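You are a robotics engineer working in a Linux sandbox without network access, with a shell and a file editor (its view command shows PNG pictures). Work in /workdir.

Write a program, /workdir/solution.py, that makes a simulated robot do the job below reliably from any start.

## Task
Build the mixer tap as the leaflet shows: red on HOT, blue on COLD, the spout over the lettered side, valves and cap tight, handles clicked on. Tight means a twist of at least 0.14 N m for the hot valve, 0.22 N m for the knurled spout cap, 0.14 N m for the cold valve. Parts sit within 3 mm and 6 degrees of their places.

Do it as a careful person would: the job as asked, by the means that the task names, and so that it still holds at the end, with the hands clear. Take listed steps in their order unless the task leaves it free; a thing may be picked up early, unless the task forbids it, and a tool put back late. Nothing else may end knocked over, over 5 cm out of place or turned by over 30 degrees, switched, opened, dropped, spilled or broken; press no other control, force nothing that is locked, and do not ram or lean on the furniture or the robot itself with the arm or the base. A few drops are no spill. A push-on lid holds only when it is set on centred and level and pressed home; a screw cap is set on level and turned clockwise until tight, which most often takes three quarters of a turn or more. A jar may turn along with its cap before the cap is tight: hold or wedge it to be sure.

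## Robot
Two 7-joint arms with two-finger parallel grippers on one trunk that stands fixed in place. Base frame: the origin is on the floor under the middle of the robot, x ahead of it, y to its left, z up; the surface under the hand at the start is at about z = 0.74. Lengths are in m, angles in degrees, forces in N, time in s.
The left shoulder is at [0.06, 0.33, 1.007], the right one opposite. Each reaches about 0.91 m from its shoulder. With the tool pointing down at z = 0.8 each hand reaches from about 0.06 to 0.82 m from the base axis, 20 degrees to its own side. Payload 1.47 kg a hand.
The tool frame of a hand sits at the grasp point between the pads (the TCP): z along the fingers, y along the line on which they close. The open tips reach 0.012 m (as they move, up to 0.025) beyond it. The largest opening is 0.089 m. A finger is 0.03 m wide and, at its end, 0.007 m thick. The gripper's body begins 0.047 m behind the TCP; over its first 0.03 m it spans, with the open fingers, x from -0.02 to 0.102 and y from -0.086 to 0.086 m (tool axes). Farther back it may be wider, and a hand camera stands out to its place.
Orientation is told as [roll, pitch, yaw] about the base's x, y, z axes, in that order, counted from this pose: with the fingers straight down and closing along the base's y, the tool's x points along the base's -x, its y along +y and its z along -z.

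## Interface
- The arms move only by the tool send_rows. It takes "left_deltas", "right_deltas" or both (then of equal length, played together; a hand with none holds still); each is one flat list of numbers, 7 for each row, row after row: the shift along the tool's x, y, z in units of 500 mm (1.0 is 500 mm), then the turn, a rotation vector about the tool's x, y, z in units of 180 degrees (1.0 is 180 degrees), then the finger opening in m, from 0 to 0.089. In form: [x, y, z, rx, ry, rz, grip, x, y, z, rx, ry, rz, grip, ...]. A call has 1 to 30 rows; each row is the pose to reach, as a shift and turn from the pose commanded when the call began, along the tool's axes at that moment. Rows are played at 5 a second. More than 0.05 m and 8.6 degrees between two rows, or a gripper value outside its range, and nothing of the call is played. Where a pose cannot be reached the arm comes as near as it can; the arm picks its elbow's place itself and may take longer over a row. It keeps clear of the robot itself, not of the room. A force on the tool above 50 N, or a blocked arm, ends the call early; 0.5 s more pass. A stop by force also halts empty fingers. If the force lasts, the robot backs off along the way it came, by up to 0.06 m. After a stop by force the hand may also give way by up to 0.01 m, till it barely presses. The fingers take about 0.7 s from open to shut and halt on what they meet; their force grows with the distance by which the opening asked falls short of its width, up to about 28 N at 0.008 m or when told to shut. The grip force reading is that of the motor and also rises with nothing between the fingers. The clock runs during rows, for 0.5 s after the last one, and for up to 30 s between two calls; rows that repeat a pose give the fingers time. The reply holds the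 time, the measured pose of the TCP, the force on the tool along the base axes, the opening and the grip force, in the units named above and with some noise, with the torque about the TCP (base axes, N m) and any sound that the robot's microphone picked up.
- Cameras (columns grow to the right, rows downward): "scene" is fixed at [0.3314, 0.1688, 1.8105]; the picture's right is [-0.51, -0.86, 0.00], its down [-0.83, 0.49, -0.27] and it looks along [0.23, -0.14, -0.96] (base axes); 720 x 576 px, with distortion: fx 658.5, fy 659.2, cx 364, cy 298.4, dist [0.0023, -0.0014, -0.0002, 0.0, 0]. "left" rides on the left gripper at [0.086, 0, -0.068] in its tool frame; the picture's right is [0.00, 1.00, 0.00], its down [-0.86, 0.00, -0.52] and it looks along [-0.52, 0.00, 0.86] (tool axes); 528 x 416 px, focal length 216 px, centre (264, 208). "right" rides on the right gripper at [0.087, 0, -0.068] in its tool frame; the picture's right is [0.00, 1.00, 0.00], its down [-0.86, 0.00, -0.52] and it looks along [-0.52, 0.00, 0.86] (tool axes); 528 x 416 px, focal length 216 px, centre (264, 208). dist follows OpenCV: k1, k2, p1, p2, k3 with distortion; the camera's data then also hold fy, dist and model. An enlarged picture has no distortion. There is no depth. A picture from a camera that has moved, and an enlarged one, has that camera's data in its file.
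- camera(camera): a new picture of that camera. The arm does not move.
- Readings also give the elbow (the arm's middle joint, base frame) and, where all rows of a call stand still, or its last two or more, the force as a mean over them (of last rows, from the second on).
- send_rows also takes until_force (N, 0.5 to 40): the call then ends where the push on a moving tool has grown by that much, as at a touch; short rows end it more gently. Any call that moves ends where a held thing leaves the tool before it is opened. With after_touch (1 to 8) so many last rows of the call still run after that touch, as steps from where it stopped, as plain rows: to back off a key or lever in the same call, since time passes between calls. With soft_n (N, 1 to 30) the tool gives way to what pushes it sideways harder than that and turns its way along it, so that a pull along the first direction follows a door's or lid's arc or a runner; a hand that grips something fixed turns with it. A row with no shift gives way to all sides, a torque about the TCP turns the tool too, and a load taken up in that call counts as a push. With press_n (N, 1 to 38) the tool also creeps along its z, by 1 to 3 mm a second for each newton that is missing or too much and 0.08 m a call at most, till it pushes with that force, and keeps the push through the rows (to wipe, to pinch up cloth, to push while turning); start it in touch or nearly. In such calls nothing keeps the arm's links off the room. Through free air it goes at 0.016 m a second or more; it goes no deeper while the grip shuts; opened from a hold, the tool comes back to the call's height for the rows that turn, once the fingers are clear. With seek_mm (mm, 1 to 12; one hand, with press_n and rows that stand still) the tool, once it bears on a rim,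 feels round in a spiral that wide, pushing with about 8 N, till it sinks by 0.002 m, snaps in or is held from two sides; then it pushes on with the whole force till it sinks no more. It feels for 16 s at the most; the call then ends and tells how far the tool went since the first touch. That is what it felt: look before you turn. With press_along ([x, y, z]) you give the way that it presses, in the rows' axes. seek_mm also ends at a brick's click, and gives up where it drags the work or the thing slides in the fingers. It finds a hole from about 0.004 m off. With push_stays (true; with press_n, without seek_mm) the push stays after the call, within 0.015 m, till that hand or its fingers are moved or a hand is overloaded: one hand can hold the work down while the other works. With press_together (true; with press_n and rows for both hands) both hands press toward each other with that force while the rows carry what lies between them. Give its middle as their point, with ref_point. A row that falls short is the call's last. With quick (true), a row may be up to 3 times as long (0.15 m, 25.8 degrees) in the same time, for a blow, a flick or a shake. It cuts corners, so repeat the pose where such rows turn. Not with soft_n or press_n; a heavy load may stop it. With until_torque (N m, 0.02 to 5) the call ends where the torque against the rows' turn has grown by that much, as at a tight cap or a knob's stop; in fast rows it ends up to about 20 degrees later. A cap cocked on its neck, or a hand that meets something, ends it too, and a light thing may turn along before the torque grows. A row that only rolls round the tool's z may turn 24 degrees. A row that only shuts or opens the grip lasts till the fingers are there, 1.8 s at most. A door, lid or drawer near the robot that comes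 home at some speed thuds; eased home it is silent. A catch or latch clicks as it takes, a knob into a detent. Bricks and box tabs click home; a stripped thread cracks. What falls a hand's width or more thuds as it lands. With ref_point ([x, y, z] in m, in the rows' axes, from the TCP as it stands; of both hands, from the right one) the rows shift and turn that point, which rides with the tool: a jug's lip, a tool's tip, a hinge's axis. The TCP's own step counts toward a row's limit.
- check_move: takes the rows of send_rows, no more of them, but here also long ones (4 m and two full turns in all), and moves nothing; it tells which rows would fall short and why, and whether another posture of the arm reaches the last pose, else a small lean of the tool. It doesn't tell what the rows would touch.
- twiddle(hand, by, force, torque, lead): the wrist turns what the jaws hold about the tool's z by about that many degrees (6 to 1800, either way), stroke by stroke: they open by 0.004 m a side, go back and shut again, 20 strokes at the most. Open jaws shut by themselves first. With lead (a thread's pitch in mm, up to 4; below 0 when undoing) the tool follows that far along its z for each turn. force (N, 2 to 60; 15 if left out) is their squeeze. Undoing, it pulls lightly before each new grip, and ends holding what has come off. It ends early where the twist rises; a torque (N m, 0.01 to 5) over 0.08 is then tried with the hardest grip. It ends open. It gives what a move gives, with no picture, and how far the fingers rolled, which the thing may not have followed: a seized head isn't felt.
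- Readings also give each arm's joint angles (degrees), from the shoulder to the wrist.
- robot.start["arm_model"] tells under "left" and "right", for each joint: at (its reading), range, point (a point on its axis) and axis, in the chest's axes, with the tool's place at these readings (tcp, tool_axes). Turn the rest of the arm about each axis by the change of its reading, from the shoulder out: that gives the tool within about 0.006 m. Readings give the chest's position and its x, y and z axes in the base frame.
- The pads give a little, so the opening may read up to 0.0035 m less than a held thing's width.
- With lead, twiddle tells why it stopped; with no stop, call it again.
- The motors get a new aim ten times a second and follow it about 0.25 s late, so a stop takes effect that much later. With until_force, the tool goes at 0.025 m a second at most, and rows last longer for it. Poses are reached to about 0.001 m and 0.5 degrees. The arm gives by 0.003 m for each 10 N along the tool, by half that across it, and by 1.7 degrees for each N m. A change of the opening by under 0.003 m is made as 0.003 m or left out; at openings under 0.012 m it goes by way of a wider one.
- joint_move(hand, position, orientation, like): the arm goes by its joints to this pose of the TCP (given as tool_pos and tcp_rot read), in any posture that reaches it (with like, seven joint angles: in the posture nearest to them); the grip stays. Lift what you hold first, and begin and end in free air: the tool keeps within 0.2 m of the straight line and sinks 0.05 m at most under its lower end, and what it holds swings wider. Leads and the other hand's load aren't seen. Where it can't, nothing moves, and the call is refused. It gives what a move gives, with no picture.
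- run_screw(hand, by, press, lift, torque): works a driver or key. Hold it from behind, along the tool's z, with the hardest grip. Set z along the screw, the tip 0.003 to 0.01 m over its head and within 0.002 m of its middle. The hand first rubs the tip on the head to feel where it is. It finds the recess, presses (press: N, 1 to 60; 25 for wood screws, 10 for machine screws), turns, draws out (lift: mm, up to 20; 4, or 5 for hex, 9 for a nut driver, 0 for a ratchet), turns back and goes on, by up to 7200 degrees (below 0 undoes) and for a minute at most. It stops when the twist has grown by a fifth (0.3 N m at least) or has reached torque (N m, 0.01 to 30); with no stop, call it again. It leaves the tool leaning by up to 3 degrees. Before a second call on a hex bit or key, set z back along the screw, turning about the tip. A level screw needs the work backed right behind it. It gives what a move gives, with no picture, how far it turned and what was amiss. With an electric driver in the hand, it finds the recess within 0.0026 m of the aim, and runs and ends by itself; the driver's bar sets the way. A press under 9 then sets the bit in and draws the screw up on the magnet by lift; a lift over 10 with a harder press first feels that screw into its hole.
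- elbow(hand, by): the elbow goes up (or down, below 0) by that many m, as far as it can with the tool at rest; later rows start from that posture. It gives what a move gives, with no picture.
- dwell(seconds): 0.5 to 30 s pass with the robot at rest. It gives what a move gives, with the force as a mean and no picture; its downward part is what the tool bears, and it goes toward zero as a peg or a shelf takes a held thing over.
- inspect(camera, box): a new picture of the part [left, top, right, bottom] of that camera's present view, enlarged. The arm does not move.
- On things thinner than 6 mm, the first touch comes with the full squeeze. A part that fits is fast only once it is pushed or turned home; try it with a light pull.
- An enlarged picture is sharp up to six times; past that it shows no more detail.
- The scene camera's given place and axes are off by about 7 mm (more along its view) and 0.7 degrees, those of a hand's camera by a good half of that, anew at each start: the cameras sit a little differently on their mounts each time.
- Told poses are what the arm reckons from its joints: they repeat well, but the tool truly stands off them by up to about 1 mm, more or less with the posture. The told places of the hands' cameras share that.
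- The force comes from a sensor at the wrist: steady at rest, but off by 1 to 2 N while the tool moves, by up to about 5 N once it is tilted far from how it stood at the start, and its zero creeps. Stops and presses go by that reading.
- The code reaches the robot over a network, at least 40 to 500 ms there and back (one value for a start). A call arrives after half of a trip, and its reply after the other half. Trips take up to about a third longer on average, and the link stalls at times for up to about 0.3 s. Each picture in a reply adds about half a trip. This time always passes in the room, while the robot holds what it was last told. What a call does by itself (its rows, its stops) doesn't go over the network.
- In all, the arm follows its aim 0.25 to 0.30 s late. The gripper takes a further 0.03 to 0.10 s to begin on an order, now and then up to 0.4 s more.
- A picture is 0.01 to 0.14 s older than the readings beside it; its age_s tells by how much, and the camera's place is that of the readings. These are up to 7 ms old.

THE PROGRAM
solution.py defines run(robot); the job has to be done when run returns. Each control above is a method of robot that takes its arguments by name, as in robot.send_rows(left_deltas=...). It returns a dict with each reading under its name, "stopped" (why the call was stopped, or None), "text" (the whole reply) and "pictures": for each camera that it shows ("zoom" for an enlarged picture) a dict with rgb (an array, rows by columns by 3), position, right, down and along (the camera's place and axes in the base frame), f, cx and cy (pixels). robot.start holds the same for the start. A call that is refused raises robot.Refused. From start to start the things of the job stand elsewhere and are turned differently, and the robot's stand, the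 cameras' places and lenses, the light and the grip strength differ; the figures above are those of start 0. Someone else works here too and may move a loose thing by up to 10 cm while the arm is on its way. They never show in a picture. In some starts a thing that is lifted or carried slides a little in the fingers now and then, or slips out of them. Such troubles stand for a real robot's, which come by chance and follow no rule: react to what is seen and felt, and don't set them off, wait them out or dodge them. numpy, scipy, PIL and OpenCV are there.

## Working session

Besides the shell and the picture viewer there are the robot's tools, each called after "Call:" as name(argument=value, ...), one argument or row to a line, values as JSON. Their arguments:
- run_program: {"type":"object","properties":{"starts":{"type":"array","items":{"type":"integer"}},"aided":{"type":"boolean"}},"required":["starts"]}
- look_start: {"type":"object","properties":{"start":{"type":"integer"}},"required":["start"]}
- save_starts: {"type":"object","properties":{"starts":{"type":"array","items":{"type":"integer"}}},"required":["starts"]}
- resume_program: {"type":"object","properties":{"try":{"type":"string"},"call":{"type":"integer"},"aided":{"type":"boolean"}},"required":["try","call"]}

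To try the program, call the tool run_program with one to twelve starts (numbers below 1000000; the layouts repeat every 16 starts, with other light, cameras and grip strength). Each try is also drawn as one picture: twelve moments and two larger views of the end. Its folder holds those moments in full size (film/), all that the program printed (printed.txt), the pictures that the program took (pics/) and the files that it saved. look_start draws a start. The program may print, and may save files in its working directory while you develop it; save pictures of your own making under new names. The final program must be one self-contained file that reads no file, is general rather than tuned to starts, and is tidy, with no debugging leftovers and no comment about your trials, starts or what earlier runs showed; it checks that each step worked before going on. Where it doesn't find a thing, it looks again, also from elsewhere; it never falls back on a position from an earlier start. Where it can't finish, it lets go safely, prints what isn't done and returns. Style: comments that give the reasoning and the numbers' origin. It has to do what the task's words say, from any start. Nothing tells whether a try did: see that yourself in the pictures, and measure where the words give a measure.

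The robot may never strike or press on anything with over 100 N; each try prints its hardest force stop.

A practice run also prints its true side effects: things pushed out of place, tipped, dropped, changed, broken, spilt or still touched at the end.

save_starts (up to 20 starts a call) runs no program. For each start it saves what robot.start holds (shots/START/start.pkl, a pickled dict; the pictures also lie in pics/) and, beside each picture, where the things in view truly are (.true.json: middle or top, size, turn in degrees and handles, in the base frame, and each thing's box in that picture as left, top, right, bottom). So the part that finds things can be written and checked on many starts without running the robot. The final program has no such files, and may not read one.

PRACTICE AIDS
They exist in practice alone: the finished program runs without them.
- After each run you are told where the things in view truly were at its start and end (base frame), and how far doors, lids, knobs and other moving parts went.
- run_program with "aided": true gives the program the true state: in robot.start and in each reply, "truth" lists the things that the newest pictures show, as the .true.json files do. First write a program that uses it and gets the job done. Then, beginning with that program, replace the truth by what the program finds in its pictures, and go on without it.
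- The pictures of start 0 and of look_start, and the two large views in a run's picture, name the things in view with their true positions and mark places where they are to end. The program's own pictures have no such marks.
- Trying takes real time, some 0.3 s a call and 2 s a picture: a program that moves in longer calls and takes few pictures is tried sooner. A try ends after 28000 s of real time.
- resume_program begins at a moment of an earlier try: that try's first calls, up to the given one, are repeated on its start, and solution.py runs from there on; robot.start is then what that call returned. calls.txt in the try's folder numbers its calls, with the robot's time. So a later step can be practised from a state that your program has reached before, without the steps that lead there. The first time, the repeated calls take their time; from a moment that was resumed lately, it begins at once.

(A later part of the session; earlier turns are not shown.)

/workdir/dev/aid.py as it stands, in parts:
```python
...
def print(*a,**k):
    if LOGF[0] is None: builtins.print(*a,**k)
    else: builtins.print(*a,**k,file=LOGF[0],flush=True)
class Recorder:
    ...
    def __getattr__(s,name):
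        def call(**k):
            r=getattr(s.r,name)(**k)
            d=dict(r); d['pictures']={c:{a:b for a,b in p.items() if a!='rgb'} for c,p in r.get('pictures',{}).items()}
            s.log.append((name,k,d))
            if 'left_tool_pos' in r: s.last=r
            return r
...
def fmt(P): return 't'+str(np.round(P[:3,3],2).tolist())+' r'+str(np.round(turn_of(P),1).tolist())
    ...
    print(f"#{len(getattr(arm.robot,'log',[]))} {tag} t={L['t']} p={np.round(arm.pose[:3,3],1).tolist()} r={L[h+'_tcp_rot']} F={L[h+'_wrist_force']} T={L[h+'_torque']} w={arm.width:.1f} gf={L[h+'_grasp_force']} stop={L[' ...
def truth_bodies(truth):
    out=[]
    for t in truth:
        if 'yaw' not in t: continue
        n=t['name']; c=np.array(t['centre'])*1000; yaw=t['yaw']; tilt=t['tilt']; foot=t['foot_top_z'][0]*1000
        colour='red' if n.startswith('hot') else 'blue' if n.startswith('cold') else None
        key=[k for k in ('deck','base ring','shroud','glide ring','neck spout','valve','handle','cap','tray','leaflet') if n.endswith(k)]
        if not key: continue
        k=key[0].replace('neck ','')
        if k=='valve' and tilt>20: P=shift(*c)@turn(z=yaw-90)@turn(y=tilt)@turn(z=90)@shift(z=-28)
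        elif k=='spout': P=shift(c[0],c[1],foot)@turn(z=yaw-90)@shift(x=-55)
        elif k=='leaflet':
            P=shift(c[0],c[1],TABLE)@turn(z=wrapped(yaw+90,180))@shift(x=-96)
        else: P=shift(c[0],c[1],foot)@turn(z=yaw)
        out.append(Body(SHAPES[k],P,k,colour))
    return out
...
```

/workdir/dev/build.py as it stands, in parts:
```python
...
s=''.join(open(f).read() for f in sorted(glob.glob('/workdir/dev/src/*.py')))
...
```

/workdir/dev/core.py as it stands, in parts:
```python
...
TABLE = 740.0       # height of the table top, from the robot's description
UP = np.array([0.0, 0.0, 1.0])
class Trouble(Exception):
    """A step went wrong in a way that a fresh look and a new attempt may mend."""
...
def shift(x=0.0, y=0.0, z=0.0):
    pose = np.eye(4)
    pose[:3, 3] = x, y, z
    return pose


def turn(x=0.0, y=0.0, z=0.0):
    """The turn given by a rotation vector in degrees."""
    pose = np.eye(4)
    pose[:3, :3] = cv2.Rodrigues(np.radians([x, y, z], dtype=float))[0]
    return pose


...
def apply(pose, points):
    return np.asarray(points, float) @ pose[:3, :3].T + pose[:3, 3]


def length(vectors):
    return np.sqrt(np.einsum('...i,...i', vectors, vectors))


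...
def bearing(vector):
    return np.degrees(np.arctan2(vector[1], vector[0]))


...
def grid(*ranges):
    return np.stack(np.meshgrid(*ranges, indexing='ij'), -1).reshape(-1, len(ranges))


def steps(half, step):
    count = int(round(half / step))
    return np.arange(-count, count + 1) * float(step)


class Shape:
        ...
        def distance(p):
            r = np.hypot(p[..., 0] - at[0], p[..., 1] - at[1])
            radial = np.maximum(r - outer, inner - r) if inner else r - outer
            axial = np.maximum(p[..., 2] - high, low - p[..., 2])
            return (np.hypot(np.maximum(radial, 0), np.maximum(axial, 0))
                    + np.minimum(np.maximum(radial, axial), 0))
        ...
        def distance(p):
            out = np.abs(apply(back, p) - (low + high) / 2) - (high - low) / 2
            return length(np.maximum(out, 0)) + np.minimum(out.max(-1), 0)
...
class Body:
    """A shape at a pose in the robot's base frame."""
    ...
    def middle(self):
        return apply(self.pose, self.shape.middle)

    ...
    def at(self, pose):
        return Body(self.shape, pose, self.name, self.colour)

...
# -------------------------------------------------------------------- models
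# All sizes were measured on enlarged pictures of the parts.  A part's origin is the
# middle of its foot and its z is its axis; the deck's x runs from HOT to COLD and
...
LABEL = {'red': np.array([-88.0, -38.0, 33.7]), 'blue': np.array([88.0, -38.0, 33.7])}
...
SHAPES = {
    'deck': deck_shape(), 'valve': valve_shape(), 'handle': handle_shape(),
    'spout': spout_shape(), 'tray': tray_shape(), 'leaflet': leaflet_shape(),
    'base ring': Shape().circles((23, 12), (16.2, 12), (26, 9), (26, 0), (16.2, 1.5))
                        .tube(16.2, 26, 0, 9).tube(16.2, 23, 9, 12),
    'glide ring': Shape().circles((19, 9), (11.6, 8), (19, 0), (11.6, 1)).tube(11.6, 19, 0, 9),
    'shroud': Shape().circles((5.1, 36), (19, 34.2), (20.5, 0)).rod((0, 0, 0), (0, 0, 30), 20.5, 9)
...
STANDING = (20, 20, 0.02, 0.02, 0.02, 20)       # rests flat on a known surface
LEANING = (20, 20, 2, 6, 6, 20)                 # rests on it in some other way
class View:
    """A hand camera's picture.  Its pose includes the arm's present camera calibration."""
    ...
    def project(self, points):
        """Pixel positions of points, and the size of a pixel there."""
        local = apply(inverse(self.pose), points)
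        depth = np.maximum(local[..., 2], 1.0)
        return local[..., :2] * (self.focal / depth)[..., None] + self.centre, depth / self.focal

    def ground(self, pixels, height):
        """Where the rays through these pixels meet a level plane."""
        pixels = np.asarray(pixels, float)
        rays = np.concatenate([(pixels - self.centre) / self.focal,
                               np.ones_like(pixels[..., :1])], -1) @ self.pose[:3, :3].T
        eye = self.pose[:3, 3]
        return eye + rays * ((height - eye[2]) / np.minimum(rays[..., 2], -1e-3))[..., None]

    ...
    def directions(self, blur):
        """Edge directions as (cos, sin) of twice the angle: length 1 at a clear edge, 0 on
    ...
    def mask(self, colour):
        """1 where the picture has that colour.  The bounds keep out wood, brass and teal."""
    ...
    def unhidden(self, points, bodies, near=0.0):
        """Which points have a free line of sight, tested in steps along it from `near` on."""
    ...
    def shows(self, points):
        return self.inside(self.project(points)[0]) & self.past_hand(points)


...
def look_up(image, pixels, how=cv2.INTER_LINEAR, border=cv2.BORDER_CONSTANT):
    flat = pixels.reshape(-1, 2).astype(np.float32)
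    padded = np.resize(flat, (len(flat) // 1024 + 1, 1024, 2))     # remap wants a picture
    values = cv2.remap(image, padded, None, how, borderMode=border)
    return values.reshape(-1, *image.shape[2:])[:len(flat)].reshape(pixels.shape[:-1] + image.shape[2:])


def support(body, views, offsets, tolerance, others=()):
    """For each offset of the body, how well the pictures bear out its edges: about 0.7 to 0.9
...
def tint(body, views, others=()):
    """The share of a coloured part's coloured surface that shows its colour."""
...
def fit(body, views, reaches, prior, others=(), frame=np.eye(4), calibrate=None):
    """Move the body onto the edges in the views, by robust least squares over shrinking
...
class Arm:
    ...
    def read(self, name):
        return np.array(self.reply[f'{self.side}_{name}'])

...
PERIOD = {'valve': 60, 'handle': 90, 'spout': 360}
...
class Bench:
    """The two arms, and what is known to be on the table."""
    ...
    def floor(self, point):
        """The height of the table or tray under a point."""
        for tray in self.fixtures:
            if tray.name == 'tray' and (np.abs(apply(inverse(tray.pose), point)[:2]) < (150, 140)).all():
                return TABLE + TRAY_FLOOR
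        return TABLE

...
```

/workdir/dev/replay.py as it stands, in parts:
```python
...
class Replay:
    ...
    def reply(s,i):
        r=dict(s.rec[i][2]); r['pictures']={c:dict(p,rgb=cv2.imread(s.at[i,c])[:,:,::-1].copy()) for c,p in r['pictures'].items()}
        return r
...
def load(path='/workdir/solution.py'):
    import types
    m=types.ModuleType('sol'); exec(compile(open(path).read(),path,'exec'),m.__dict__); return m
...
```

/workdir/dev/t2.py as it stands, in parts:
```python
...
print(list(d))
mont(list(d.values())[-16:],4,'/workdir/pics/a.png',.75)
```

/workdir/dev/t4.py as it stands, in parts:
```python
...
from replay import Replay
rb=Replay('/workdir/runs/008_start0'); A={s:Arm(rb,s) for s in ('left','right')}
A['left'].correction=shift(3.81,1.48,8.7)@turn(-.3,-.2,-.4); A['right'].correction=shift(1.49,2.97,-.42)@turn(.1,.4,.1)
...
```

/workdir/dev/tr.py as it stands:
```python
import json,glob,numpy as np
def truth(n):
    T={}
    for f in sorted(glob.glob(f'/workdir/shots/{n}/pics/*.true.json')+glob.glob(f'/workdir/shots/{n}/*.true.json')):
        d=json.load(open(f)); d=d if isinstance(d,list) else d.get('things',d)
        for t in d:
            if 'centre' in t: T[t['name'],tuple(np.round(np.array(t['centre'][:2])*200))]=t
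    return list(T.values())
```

```bash
cd /workdir; python3 - <<'E'
import re
p='dev/src/f_bench.py'; s=open(p).read()
head,tail=s.split("class Bench:")
find='''
# ------------------------------------------------------------- finding things

# The tilts at which a part comes to rest: first as it is laid out, then as it may fall.
LAID = {'valve': (90, 77), 'spout': (0, 11.3)}
FALLEN = {'valve': (0, 103), 'spout': (90,), 'handle': (47, 90, 125, 180), 'base ring': (180,),
          'glide ring': (180,), 'shroud': (90, 168), 'cap': (90, 162)}


def surround(body, margin=8.0):
    """The corners of a box round the body."""
    skin = body.shape.skin
    return apply(body.pose, grid(*zip(skin.min(0) - margin, skin.max(0) + margin)))


def merit(body, views, others=(), tolerance=0.8):
    return support(body, views, np.zeros((1, 3)), tolerance, others)[0]


def square(half, step):
    return grid(steps(half, step), steps(half, step), [0])


def search(bodies, views, offsets, tolerance, others=()):
    """The best of these bodies at the best of these offsets."""
    scores = np.array([support(body, views, offsets, tolerance, others) for body in bodies])
    which, where = np.unravel_index(scores.argmax(), scores.shape)
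    return bodies[which].at(shift(*offsets[where]) @ bodies[which].pose)


def spun(body):
    """The body in the turns about its axis that the cameras can tell apart."""
    period = PERIOD.get(body.name, 0) if body.name != 'spout' else 0
    return [body.at(body.pose @ turn(z=spin)) for spin in np.arange(0, max(period, 1), 10)]


def resting(name, colour, place, tilt):
    """A part in all the ways in which it can rest at a tilt, with its axis' middle over a place."""
    shape = SHAPES[name]
    upright = tilt in (0, 180)
    yaws = np.arange(0, PERIOD.get(name, 1) if upright else 360, 15)
    spins = {'valve': (30,), 'handle': (45,), 'spout': (90, -90)}.get(name, (0,))
    if upright or (name == 'spout' and tilt < 45):
        spins = (0,)
    for yaw, spin in itertools.product(yaws, spins):
        pose = turn(z=yaw) @ turn(y=tilt) @ turn(z=spin) @ shift(z=-shape.middle[2])
        lowest = apply(pose, shape.skin)[:, 2].min()
        yield Body(shape, shift(*(place - lowest * UP)) @ pose, name, colour)


def blobs(view, colour, height):
    """Where the patches of a colour lie on a level plane, if they are 40 mm2 or more."""
    _, _, stats, middles = cv2.connectedComponentsWithStats(view.mask(colour).astype(np.uint8))
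    places = view.ground(middles[1:], height)
    return places[stats[1:, cv2.CC_STAT_AREA] * view.project(places)[1] ** 2 > 40]


def showing(views, point, count=4):
    """The sharpest views of a point."""
    views = [view for view in views if view.shows(point + square(15, 15)).all()]
    return sorted(views, key=lambda view: view.project(point)[1])[:count]


def clutter(views, places, others):
    """How much each place looks like a small thing: edges that run in all directions.  Bare
    wood and the straight rim of a tray give less than 0.1."""
    total, count = np.zeros(len(places)), np.zeros(len(places))
    for view in views:
        shown = view.shows(places)
        shown[shown] = view.unhidden(places[shown], others)
        if shown.any():
            pixels, size = view.project(places[shown])
            edges, spread = view.directions(1.5 / np.median(size)), 13 / np.median(size)
            mixed = (cv2.GaussianBlur(length(edges), (0, 0), spread)
                     - length(cv2.GaussianBlur(edges, (0, 0), spread)))
            total[shown] += look_up(mixed, pixels) / size
            count[shown] += 1 / size
    return total / np.maximum(count, 1e-6)


def find_deck(views, shape):
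    """The deck, from a red and a blue patch that lie as far apart as its two labels."""
    guesses = []
    for view in views:
        for red, blue in itertools.product(*(blobs(view, c, TABLE + LABEL[c][2]) for c in LABEL)):
            if abs(length(blue - red) - length(LABEL['blue'] - LABEL['red'])) < 12:
                pose = shift(*red) @ turn(z=bearing(blue - red)) @ shift(*-LABEL['red'])
                guess = Body(shape, pose, 'deck')
                guesses.append((merit(guess, [view], tolerance=2.5), guess))
    score, deck = max(guesses, key=lambda guess: guess[0], default=(0, None))
    if score < 0.35:
        raise Trouble('the deck is not to be seen')
    return deck


def find_large(name, views, middle, half, yaws):
    """A tray or the leaflet, by its outline, coarse to fine."""
    body = Body(SHAPES[name], shift(*middle, TABLE), name)
    for step, angles in ((16, yaws), (4, steps(4, 2))):
        turned = [body.at(body.pose @ turn(z=angle)) for angle in angles]
        body, half = search(turned, views, square(half, step), 0.7 * step), step
    body = fit(body, views, (6, 4, 3), STANDING)
    if merit(body, views, tolerance=2) < 0.25:
        raise Trouble(f'the {name} is not to be seen')
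    return body


def identify(kinds, tilts, views, place, others):
    """Which of these kinds of part, at which of its tilts, best explains what is at a place."""
    views = showing(views, place + 10 * UP)
    best = 0.0, None
    for name, colour in kinds:
        if colour and not any((length(blobs(view, colour, place[2] + 20) - place) < 45).any()
                              for view in views):
            continue
        for tilt in tilts.get(name, (0,) if tilts is LAID else ()):
            body = search(list(resting(name, colour, place, tilt)), views, square(21, 3), 2.5, others)
            body = fit(body, views, (4, 3, 2, 1.2), STANDING if tilt in (0, 180) else LEANING, others)
            score = merit(body, views, others, 1.0)
            if DEBUG: print('    ', name, colour, tilt, round(score, 2), body.middle.round(1), round(body.tilt), colour and round(tint(body, views, others), 2))
            if score > best[0] and (not colour or tint(body, views, others) > 0.3):
                best = score, body
    return best

DEBUG = False

# --------------------------------------------------------------------- bench

'''
open(p,'w').write(find+"class Bench:"+tail)
E
python3 dev/build.py dev/aid.py dev/aid2.py dev/x2.py
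cat > dev/t5.py <<'E'
from off import *
import core
from replay import Replay
from tr import truth
exec(open('/workdir/dev/aid.py').read().split('def truth_bodies')[1].join(['def truth_bodies','']).split('def run')[0])
run=sys.argv[1]; n=int(run.split('start')[1])%16
rb=Replay('/workdir/runs/'+run); A={s:Arm(rb,s) for s in ('left','right')}
V=[]; last=rb.start
def mk(side,reply,pic): A[side].reply=reply; return View(pic,A[side])
S=[mk(s,rb.start,rb.start['pictures'][s]) for s in A]
for i,(nm,k,r) in enumerate(rb.rec):
    if 'left_tool_pos' in r: last=r
    for c,p in (rb.reply(i)['pictures'] if r.get('pictures') else {}).items():
        if k['camera']!='scene' and len(V)<54: V.append(mk(k['camera'],last,p))
cal,sur,calr=V[:12],V[12:42],V[42:]
t=time.time(); d=find_deck(S+sur[::5],SHAPES['deck']); print('deck',fmt(d.pose),time.time()-t)
d=fit(d,cal[::4],(8,5,3,2,1.5),STANDING,calibrate=A['left']); d=fit(d,cal,(2,1,1,.7),STANDING,calibrate=A['left'])
pr=(.3,.3,.02,.02,.02,.05); fit(d,calr[::4],(12,8,5,3,2,1.5),pr,calibrate=A['right']); fit(d,calr,(2,1.5,1,1),pr,calibrate=A['right'])
print(fmt(d.pose),merit(d,cal),merit(d,calr))
t=time.time(); W=S+sur[::5]
F=[find_large('leaflet',W,(850,100),250,steps(30,5))]+[find_large('tray',W,(620,y),200,np.arange(0,180,5)) for y in (420,-200)]
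for f in F: print(f.name,fmt(f.pose),merit(f,W,(),2))
print(time.time()-t)
TB=truth_bodies(truth(n)); print([(b.name,fmt(b.pose)) for b in TB if b.name in('leaflet','tray')])
B=Bench(rb); B.deck=d; B.fixtures=F
t=time.time()
xs,ys=np.arange(300,860,8),np.arange(-460,700,8); P=grid(xs,ys,[0.]); P[:,2]=[B.floor(p) for p in P]
c=clutter([v for k,v in enumerate(sur) if k%5],P+10*UP,[d,F[0]]); print('clutter',time.time()-t)
im=cv2.applyColorMap(np.clip(c.reshape(len(xs),-1)*500,0,255).astype(np.uint8),cv2.COLORMAP_JET)[::-1,::-1]
cv2.imwrite('/workdir/pics/a.png',cv2.resize(im,None,fx=5,fy=5,interpolation=0))
c[d.distance(P+10*UP)<12]=0; c[F[0].distance(P+10*UP,60)<50]=0
kinds=[('base ring',None),('shroud',None),('glide ring',None),('cap',None),('collar',None),('spout',None)]+[(a,b) for a in('valve','handle') for b in LABEL]
core.DEBUG=len(sys.argv)>2
while c.max()>.1:
    k=c.argmax(); p=P[k]; t=time.time(); s,b=identify(kinds,LAID,sur,p,[d])
    tb=min(TB,key=lambda x:length(x.middle-(b.middle if b else p)))
    print(p.round(),round(c[k],2),'->',b and (b.name,b.colour,round(b.tilt)),round(s,2),'| truth',tb.name,b and (b.middle-tb.middle).round(1),round(time.time()-t,1))
    c[length(P-p)<26]=0
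    if s>.45: c[b.distance(P*(1,1,0)+b.middle*UP)<22]=0
E
cd dev; python3 t5.py 010_start19
```

```text
deck t[633.67 212.69 740.  ] r[  0.     0.   177.81] 0.40033507347106934
t[632.04 217.44 740.  ] r[-1.000e-02 -1.000e-02  1.774e+02] 0.8114506197740251 0.6496060025943361
leaflet t[780.3  179.67 740.  ] r[-0.    0.    1.08] 0.7448616992725617
tray t[603.11 462.52 740.  ] r[ 0.   -0.   90.35] 0.8309139848085959
tray t[ 582.26 -162.97  740.  ] r[-0.    0.   88.02] 0.8222313423290314
7.832986354827881
[('tray', 't[ 583. -164.  740.] r[ -0.  -0. -92.]')]
clutter 2.5644471645355225
[620. 460. 744.] 0.57 -> ('glide ring', None, 0) 0.95 | truth glide ring [-1.5  1.9  0. ] 2.2
[620. 548. 744.] 0.57 -> ('cap', None, 0) 0.76 | truth cap [-2.   1.9  0. ] 1.9
[ 428. -116.  740.] 0.55 -> ('valve', 'blue', 79) 0.57 | truth valve [-0.3  0.4 -2.8] 3.3
[492. 572. 744.] 0.54 -> ('shroud', None, 0) 0.68 | truth shroud [-2.5  1.8  0. ] 1.9
[612. -68. 744.] 0.54 -> ('handle', 'blue', 0) 0.73 | truth handle [-0.3  0.3 -0. ] 3.3
[620. 372. 744.] 0.53 -> ('handle', 'red', 0) 0.64 | truth handle [-1.2  2.  -0. ] 3.3
[508. -68. 744.] 0.5 -> ('base ring', None, 0) 0.83 | truth base ring [-0.1  0.6 -0. ] 1.9
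[ 628. -156.  744.] 0.5 -> ('spout', None, 3) 0.74 | truth spout [-1.1  1.5 -3.3] 1.9
[ 508. -236.  744.] 0.49 -> ('shroud', None, 0) 0.75 | truth shroud [-0.6  0.4  0. ] 2.1
[852.  52. 740.] 0.48 -> ('collar', None, 0) 0.26 | truth deck [ 230.2 -159.6  -48.6] 3.1
[532. 380. 744.] 0.48 -> ('base ring', None, 0) 0.84 | truth base ring [-1.3  1.5 -0. ] 1.9
[ 516. -156.  744.] 0.47 -> ('collar', None, 0) 0.86 | truth tray [-74.9   8.4   1.9] 1.9
[420. 436. 740.] 0.45 -> ('valve', 'red', 91) 0.71 | truth valve [-0.6 -0.1  0.3] 3.2
[532. 460. 744.] 0.44 -> ('collar', None, 0) 0.82 | truth base ring [-1.3 86.4 -1.1] 2.0
[852. 308. 740.] 0.42 -> ('cap', None, 0) 0.23 | truth handle [224.9 -68.6  -6.5] 1.7
[ 772. -220.  740.] 0.41 -> ('collar', None, 0) 0.32 | truth spout [148.5   7.1 -32.5] 2.0
[732. 604. 744.] 0.4 -> ('collar', None, 0) 0.24 | truth cap [100.1  51.6  -6.6] 1.4
[ 452. -300.  744.] 0.38 -> ('base ring', None, 0) 0.31 | truth shroud [-41.6 -43.8 -12. ] 1.8
[476. 612. 740.] 0.37 -> ('base ring', None, 0) 0.24 | truth shroud [-13.5  17.2 -16. ] 1.8
[476. 324. 744.] 0.37 -> ('base ring', None, 0) 0.31 | truth base ring [-41.3 -32.9   0. ] 1.9
[ 812. -300.  740.] 0.37 -> ('collar', None, 0) 0.3 | truth spout [169.1 -69.5 -32.6] 0.9
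[ 620. -316.  740.] 0.37 -> ('cap', None, 0) 0.23 | truth spout [-29.  -75.2 -26. ] 1.8
[716. -20. 744.] 0.35 -> ('cap', None, 0) 0.26 | truth handle [96.4 37.4 -2.5] 1.8
[ 652. -300.  744.] 0.35 -> ('cap', None, 0) 0.26 | truth spout [ 24.4 -74.7 -21.9] 1.8
[ 852. -268.  740.] 0.35 -> ('cap', None, 0) 0.25 | truth spout [203.9 -34.  -26. ] 1.3
[460. -20. 744.] 0.34 -> ('base ring', None, 0) 0.27 | truth base ring [-38.5  37.9   0. ] 1.8
[ 788. -260.  740.] 0.33 -> ('cap', None, 0) 0.4 | truth spout [150.9 -41.9 -25.9] 0.9
[ 828. -252.  740.] 0.33 -> ('cap', None, 0) 0.25 | truth spout [203.7 -33.8 -26. ] 1.3
[ 708. -308.  744.] 0.33 -> ('base ring', None, 0) 0.25 | truth spout [ 67.6 -73.  -27.4] 1.7
[ 796. -164.  740.] 0.3 -> ('collar', None, 0) 0.24 | truth spout [168.8  45.5 -32.6] 1.9
[ 644. -124.  744.] 0.28 -> ('cap', None, 0) 0.23 | truth tray [52.6 28.2  8.5] 1.8
[ 780. -188.  740.] 0.28 -> ('collar', None, 0) 0.25 | truth spout [147.5   9.6 -32.6] 1.8
[516. 300. 740.] 0.27 -> ('spout', None, 13) 0.2 | truth base ring [ 23.2 -50.7  16.1] 1.8
[684. 636. 740.] 0.26 -> ('cap', None, 0) 0.16 | truth cap [38.  83.4 -4. ] 1.7
[724. 324. 744.] 0.26 -> ('glide ring', None, 0) 0.27 | truth handle [ 99.6 -38.   -9.5] 1.8
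[492. 532. 744.] 0.25 -> ('cap', None, 0) 0.22 | truth shroud [  1.1 -22.5  -6.5] 1.8
[716. 636. 740.] 0.24 -> ('cap', None, 0) 0.13 | truth cap [85.5 83.9 -4. ] 1.8
[508. 620. 740.] 0.24 -> ('collar', None, 0) 0.19 | truth shroud [-21.3  25.9 -17.1] 1.7
[ 468. -332.  740.] 0.24 -> ('base ring', None, 0) 0.11 | truth shroud [-16.7 -92.2 -16. ] 1.3
[508. 148. 740.] 0.23 -> ('collar', None, 0) 0.43 | truth deck [-117.3  -44.3  -48.6] 1.9
[ 804. -220.  740.] 0.23 -> ('cap', None, 0) 0.21 | truth spout [194.3  -3.4 -25.9] 1.8
[620. 636. 740.] 0.22 -> ('cap', None, 0) 0.2 | truth cap [10.6 83.1 -4. ] 1.8
[ 428. -156.  740.] 0.21 -> ('spout', None, 13) 0.16 | truth valve [ 14.8 -65.9   8.4] 3.1
[ 652. -332.  740.] 0.21 -> ('spout', None, 0) 0.17 | truth spout [ 12.8 -61.7  -4. ] 1.8
[ 852. -300.  740.] 0.21 -> ('spout', None, 12) 0.17 | truth spout [192.3 -74.5 -11.4] 1.4
[428. 468. 740.] 0.2 -> ('spout', None, 0) 0.34 | truth valve [69.6  2.7 20.4] 0.9
[ 852. -156.  740.] 0.2 -> ('spout', None, 13) 0.18 | truth spout [164.7  29.6 -11.5] 1.9
[ 516. -196.  744.] 0.2 -> ('cap', None, 0) 0.32 | truth shroud [ 8.9 21.4 -6.5] 2.0
[ 684. -340.  740.] 0.2 -> ('collar', None, 0) 0.13 | truth spout [  34.7 -111.3  -32.6] 1.9
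[ 436. -324.  740.] 0.2 -> ('spout', None, 14) 0.1 | truth shroud [-63.1 -26.    4. ] 1.4
[588. 636. 740.] 0.2 -> ('cap', None, 0) 0.14 | truth cap [-36.8  83.3  -4. ] 2.0
[532. 636. 740.] 0.2 -> ('cap', None, 0) 0.2 | truth shroud [ 14.9  54.1 -10.5] 1.9
[444. -84. 740.] 0.19 -> ('cap', None, 0) 0.24 | truth valve [-4.7 14.  -4.5] 3.1
[700.   4. 740.] 0.19 -> ('spout', None, 10) 0.18 | truth handle [42.2 73.1  4.6] 1.9
[ 612. -124.  744.] 0.19 -> ('collar', None, 0) 0.33 | truth tray [45.4 21.8  1.9] 1.8
[ 524. -332.  740.] 0.19 -> ('spout', None, 0) 0.14 | truth shroud [ 63.6 -62.9  11.4] 1.7
[ 604. -340.  740.] 0.19 -> ('spout', None, 0) 0.2 | truth spout [ -1.6 -59.1  -4. ] 1.7
[852.  92. 740.] 0.19 -> ('collar', None, 0) 0.16 | truth deck [ 214.8 -135.4  -48.6] 4.1
[540. 604. 744.] 0.19 -> ('cap', None, 0) 0.21 | truth shroud [13.5 51.3 -6.5] 1.8
[460. 300. 740.] 0.19 -> ('spout', None, 0) 0.17 | truth base ring [  5.5 -81.   23.5] 1.9
[468.  12. 740.] 0.18 -> ('spout', None, 0) 0.12 | truth base ring [24.4 60.  23.4] 1.8
[652. 636. 740.] 0.18 -> ('cap', None, 0) 0.17 | truth cap [12.5 83.2 -4. ] 1.8
[492. 284. 740.] 0.18 -> ('cap', None, 0) 0.19 | truth base ring [-35.6 -84.3   1.5] 1.9
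[ 492. -284.  744.] 0.18 -> ('collar', None, 0) 0.28 | truth shroud [ -8.4 -21.  -13.1] 1.9
[ 764. -276.  740.] 0.18 -> ('cap', None, 0) 0.31 | truth spout [153.8 -39.9 -25.9] 1.9
[676. 300. 740.] 0.18 -> ('glide ring', None, 0) 0.2 | truth handle [ 32.4 -76.5 -13.5] 1.9
[ 852. -236.  740.] 0.17 -> ('cap', None, 0) 0.27 | truth spout [240.2 -36.1 -25.9] 1.9
[612. -20. 744.] 0.17 -> ('collar', None, 0) 0.21 | truth handle [24.1 33.1 -9.1] 1.8
[ 852. -364.  740.] 0.17 -> ('cap', None, 0) 0.27 | truth spout [ 220.6 -125.   -25.9] 0.9
[636. -44. 744.] 0.17 -> ('cap', None, 0) 0.22 | truth handle [24.8 36.7 -2.5] 1.7
[844. 388. 740.] 0.17 -> ('spout', None, 16) 0.14 | truth handle [190.8 -33.8   6.4] 1.3
[708. 124. 740.] 0.16 -> ('spout', None, 12) 0.09 | truth deck [ 42.2 -82.9 -31. ] 1.8
[ 556. -340.  740.] 0.16 -> ('spout', None, 14) 0.14 | truth spout [ -31.3 -100.4  -11.5] 1.9
[540.  12. 740.] 0.16 -> ('spout', None, 14) 0.14 | truth handle [-31.2  58.3   7.4] 1.9
[ 300. -460.  740.] 0.16 -> ('spout', None, 11) 0.14 | truth shroud [-165.9 -211.     4. ] 0.5
[652. 404. 744.] 0.16 -> ('cap', None, 0) 0.17 | truth handle [13.3 20.9 -2.5] 3.2
[852. -44. 740.] 0.16 -> ('cap', None, 0) 0.15 | truth handle [257.7  23.6  -6.5] 1.9
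[660.   4. 740.] 0.15 -> ('spout', None, 9) 0.13 | truth handle [-20.2  77.9   9.3] 1.9
[ 820. -148.  740.] 0.15 -> ('collar', None, 0) 0.21 | truth spout [172.3  48.1 -32.6] 1.9
[620. 324. 744.] 0.15 -> ('base ring', None, 0) 0.23 | truth handle [ 17.3 -28.9  -8. ] 3.3
[524. 124. 740.] 0.15 -> ('spout', None, 14) 0.15 | truth deck [-114.7  -17.3  -29.7] 2.2
[716. 580. 744.] 0.15 -> ('glide ring', None, 0) 0.26 | truth cap [98.3 47.3 -7. ] 2.1
[ 852. -332.  740.] 0.15 -> ('cap', None, 0) 0.27 | truth spout [ 220.5 -125.   -25.9] 1.0
[ 756. -244.  740.] 0.15 -> ('cap', None, 0) 0.33 | truth spout [151.5 -40.3 -25.9] 2.0
[ 780. -300.  740.] 0.14 -> ('collar', None, 0) 0.32 | truth spout [170.  -69.1 -32.6] 1.0
[ 692. -284.  744.] 0.14 -> ('base ring', None, 0) 0.25 | truth spout [ 67.1 -73.3 -27.5] 1.9
[556. 124. 740.] 0.14 -> ('collar', None, 0) 0.09 | truth deck [-73.1 -87.1 -48.6] 2.1
[700. -44. 744.] 0.14 -> ('base ring', None, 0) 0.22 | truth handle [96.1 31.1 -8. ] 2.0
[612.  12. 740.] 0.14 -> ('cap', None, 0) 0.15 | truth handle [24.4 84.2 -6.5] 2.0
[ 764. -460.  740.] 0.14 -> ('collar', None, 0) 0.14 | truth spout [ 126.4 -255.4  -32.5] 1.0
[708. 300. 740.] 0.14 -> ('glide ring', None, 0) 0.18 | truth handle [ 67.4 -77.1 -13.5] 1.9
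[588. 124. 740.] 0.14 -> ('spout', None, 12) 0.08 | truth deck [-68.4 -66.8 -27.7] 2.0
[ 468. -100.  744.] 0.14 -> ('glide ring', None, 0) 0.15 | truth valve [32.9 30.  -7.5] 3.3
[ 852. -188.  740.] 0.14 -> ('cap', None, 0) 0.19 | truth spout [238.8  13.2 -25.9] 2.1
[ 524. -284.  744.] 0.14 -> ('glide ring', None, 0) 0.2 | truth shroud [ -2.4 -22.5 -13.5] 2.1
[ 748. -204.  740.] 0.13 -> ('collar', None, 0) 0.28 | truth spout [142.7   2.8 -32.5] 2.1
[ 540. -212.  744.] 0.13 -> ('cap', None, 0) 0.33 | truth shroud [ 9.4 21.  -6.5] 2.1
[ 484. -188.  744.] 0.13 -> ('glide ring', None, 0) 0.31 | truth shroud [ -0.4  76.2 -13.5] 2.0
[ 484. -124.  744.] 0.13 -> ('glide ring', None, 0) 0.25 | truth base ring [ -5.5 -74.9  -1.5] 2.0
[652. 124. 740.] 0.13 -> ('collar', None, 0) 0.09 | truth deck [ 15.1 -91.7 -48.6] 2.0
[ 812. -188.  740.] 0.13 -> ('collar', None, 0) 0.22 | truth spout [168.2  43.4 -32.5] 2.1
[572. 148. 740.] 0.13 -> ('cap', None, 0) 0.41 | truth deck [-66.4 -42.8 -42. ] 2.1
[572.  12. 740.] 0.12 -> ('spout', None, 11) 0.14 | truth base ring [27.1 72.9 14.7] 2.0
[852. 420. 740.] 0.12 -> ('cap', None, 0) 0.13 | truth glide ring [217.1 -33.2   3. ] 2.0
[636. 588. 744.] 0.12 -> ('cap', None, 0) 0.21 | truth cap [ 2.2 19.4 -0. ] 2.0
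[364. 484. 740.] 0.12 -> ('spout', None, 10) 0.08 | truth valve [-31.1  49.8  13.3] 1.0
[852.  20. 740.] 0.12 -> ('spout', None, 14) 0.18 | truth deck [ 176.3 -129.4  -27.3] 3.3
[324. 132. 740.] 0.12 -> ('spout', None, 10) 0.03 | truth valve [ -91.6 -256.9   12.9] 1.9
[508.  12. 740.] 0.12 -> ('spout', None, 0) 0.13 | truth base ring [25.6 46.9 23.5] 1.9
[412. -76. 740.] 0.12 -> ('cap', None, 0) 0.23 | truth valve [-3.4 47.2 -4.5] 3.2
[604. 292. 740.] 0.12 -> ('glide ring', None, 0) 0.2 | truth handle [ -0.1 -76.2 -13.5] 1.9
[628. 508. 744.] 0.12 -> ('cap', None, 0) 0.21 | truth cap [ -2.2 -15.   -0. ] 1.9
[620. 124. 740.] 0.12 -> ('spout', None, 11) 0.1 | truth deck [ 35.1 -70.1 -29.4] 1.9
[492. 172. 740.] 0.12 -> ('cap', None, 0) 0.49 | truth deck [-115.8  -40.1  -42. ] 2.0
[348. 676. 740.] 0.12 -> None 0.0 | truth shroud None 0.0
[ 372. -164.  740.] 0.12 -> ('spout', None, 0) 0.11 | truth valve [ 15.4 -29.2  17.5] 1.4
[700. 612. 744.] 0.12 -> ('glide ring', None, 0) 0.26 | truth cap [97.8 48.  -7. ] 1.8
[564. 620. 740.] 0.12 -> ('base ring', None, 0) 0.13 | truth shroud [ 45.1  59.6 -16. ] 1.8
[492. 644. 740.] 0.11 -> ('cap', None, 0) 0.13 | truth shroud [  6.9  54.4 -10.5] 1.9
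[604. 420. 744.] 0.11 -> ('spout', None, 12) 0.14 | truth glide ring [28.2 23.8 21.7] 1.9
[ 836. -212.  740.] 0.11 -> ('cap', None, 0) 0.21 | truth spout [194.9  -2.7 -25.9] 1.8
[580. -36. 744.] 0.11 -> ('glide ring', None, 0) 0.16 | truth handle [-8.1 37.1 -9.5] 3.0
[484. 356. 744.] 0.11 -> ('base ring', None, 0) 0.31 | truth base ring [-42.5 -31.6  -0. ] 1.8
[596. 340. 744.] 0.11 -> ('base ring', None, 0) 0.2 | truth handle [-20.3 -30.1  -8. ] 3.0
[ 468. -268.  744.] 0.11 -> ('base ring', None, 0) 0.31 | truth shroud [-42.7 -43.4 -12. ] 1.9
[516. 420. 744.] 0.1 -> ('spout', None, 0) 0.3 | truth shroud [  5.7 -89.9  15.4] 1.8
[548. -36. 744.] 0.1 -> ('spout', None, 12) 0.17 | truth handle [-26.6  45.7  10.7] 1.7
[492. 212. 740.] 0.1 -> ('collar', None, 0) 0.22 | truth deck [-117.7   18.6  -48.6] 1.8
[ 596. -300.  744.] 0.1 -> ('cap', None, 0) 0.24 | truth spout [-29.3 -70.2 -22. ] 1.8
[ 580. -324.  740.] 0.1 -> ('spout', None, 0) 0.18 | truth shroud [ 48.3 -34.8  11.4] 1.8
[ 468. -220.  744.] 0.1 -> ('collar', None, 0) 0.17 | truth shroud [-16.4   8.2 -13.1] 1.8
[548. 300. 740.] 0.1 -> ('collar', None, 0) 0.2 | truth base ring [  2.4 -78.3  -5.1] 3.0
[644. 300. 740.] 0.1 -> ('glide ring', None, 0) 0.2 | truth handle [ 33.4 -76.5 -13.5] 1.8
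[ 772. -148.  740.] 0.1 -> ('collar', None, 0) 0.23 | truth spout [164.4  48.4 -32.6] 1.8
[300. 532. 740.] 0.1 -> ('spout', None, 0) 0.06 | truth valve [-50.4  73.2  20.5] 0.5
```

View /workdir/pics/a.png

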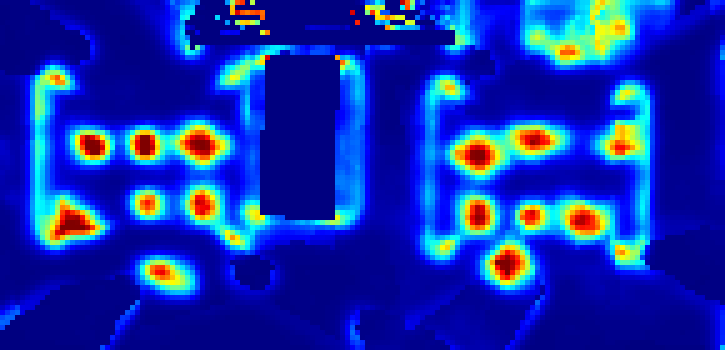

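```bash
cd /workdir; grep -E "^twist|^turned" runs/010_start0/log.txt | tr '\n' ';' | cut -c1-1500; echo; grep -E "press_n" runs/010_start0/log.txt | tail -12 | cut -c1-230; python3 - <<'E'
import pickle
st,rec=pickle.load(open('/workdir/runs/010_start0/log.pkl','rb'))
print([(i,r['heard']) for i,(n,k,r) in enumerate(rec) if r.get('heard')])
print(set(k for n,_,r in rec for k in r if not k.startswith(('left','right')) and len(k)<25))
E
```

```text
turned 217.2998254668533;turned 457.49895279580306;turned 697.0993018623624;turned 937.7994763955091;turned 1060.499650928656;twist 128.7 0.17 26.0;twist 126.6 0.18 26.0;twist 124.5 0.21 26.0;twist 122.5 0.22 26.0;twist 120.6 0.25 26.0;twist 118.7 0.25 26.0;twist 116.8 0.25 26.0;twist 115.0 0.36 26.0;twist 113.6 0.78 26.5;twist 111.9 0.86 26.9;turned 211.7013090209966;turned 410.2034034437453;twist 203.5 0.038 26.0;twist 201.4 0.018 26.0;twist 199.4 0.018 26.0;twist 197.4 0.038 26.0;twist 195.3 0.028 26.0;twist 193.3 0.028 26.0;twist 191.6 0.028 26.5;twist 189.2 0.038 26.5;twist 187.5 0.038 26.5;twist 185.7 0.028 26.5;twist 183.6 0.028 26.5;twist 181.6 0.038 26.0;twist 179.5 0.038 26.0;twist 177.5 0.038 26.0;

#258 {'press_n': 14} t=485.8 p=[509.8, 104.0, 877.5] r=[-0.1, -0.2, 174.8] F=[-6.3, 2.9, 13.4] T=[0.12, 0.12, 0.0] w=0.0 gf=22.1 stop=None
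#259 {'press_n': 20} t=487.8 p=[509.8, 104.0, 877.4] r=[-0.1, -0.2, 174.8] F=[-9.5, 4.5, 20.5] T=[0.19, 0.23, 0.0] w=0.0 gf=22.1 stop=None
#260 {'press_n': 26} t=489.8 p=[509.8, 104.0, 877.4] r=[0.0, 0.0, 174.8] F=[-10.5, 5.0, 25.2] T=[0.19, 0.27, 0.0] w=0.0 gf=22.0 stop=None
#261 {'press_n': 32} t=491.8 p=[509.9, 103.9, 877.2] r=[-0.1, -0.1, 174.8] F=[-13.3, 6.4, 32.0] T=[0.26, 0.4, 0.0] w=0.0 gf=22.1 stop=None
#262 {'press_n': 38} t=493.8 p=[509.8, 104.0, 876.2] r=[-0.2, -0.2, 174.8] F=[-18.0, 8.8, 38.5] T=[0.34, 0.5, -0.01] w=0.0 gf=21.8 stop=None heard: snap
#291 {'press_n': 7} t=554.7 p=[685.0, 87.6, 858.7] r=[0.5, 1.2, 175.1] F=[-3.8, 1.2, 7.4] T=[0.13, 0.03, 0.01] w=56.1 gf=28.2 stop=None
#298 {'press_n': 8} t=565.6 p=[684.8, 89.3, 879.9] r=[0.1, 0.2, 175.1] F=[-4.2, 1.0, 8.8] T=[0.12, 0.08, 0.0] w=0.0 gf=21.7 stop=None
#299 {'press_n': 14} t=567.6 p=[684.9, 89.2, 879.8] r=[0.0, -0.1, 175.1] F=[-6.8, 2.3, 13.6] T=[0.13, 0.15, 0.0] w=0.0 gf=21.9 stop=None
#300 {'press_n': 20} t=569.6 p=[684.7, 89.4, 878.8] r=[0.0, 0.0, 175.0] F=[-10.7, 3.8, 19.9] T=[0.19, 0.24, -0.01] w=0.0 gf=22.0 stop=None heard: snap
#301 {'press_n': 26} t=571.5 p=[684.7, 89.4, 878.7] r=[0.0, 0.1, 175.0] F=[-14.2, 5.2, 26.5] T=[0.24, 0.35, -0.02] w=0.0 gf=22.0 stop=None
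#302 {'press_n': 32} t=573.5 p=[684.7, 89.3, 878.7] r=[0.0, 0.1, 175.0] F=[-17.1, 6.5, 31.6] T=[0.26, 0.43, -0.03] w=0.0 gf=21.9 stop=None
#303 {'press_n': 38} t=575.5 p=[684.7, 89.3, 878.7] r=[0.0, 0.2, 175.0] F=[-20.8, 8.0, 38.2] T=[0.31, 0.55, -0.04] w=0.0 gf=21.9 stop=None
[(261, 'snap'), (299, 'snap')]
{'heard', 'chest axes', 'stopped', 'chest position', 't', 'truth', 'text', 'pictures', 'taken'}
```

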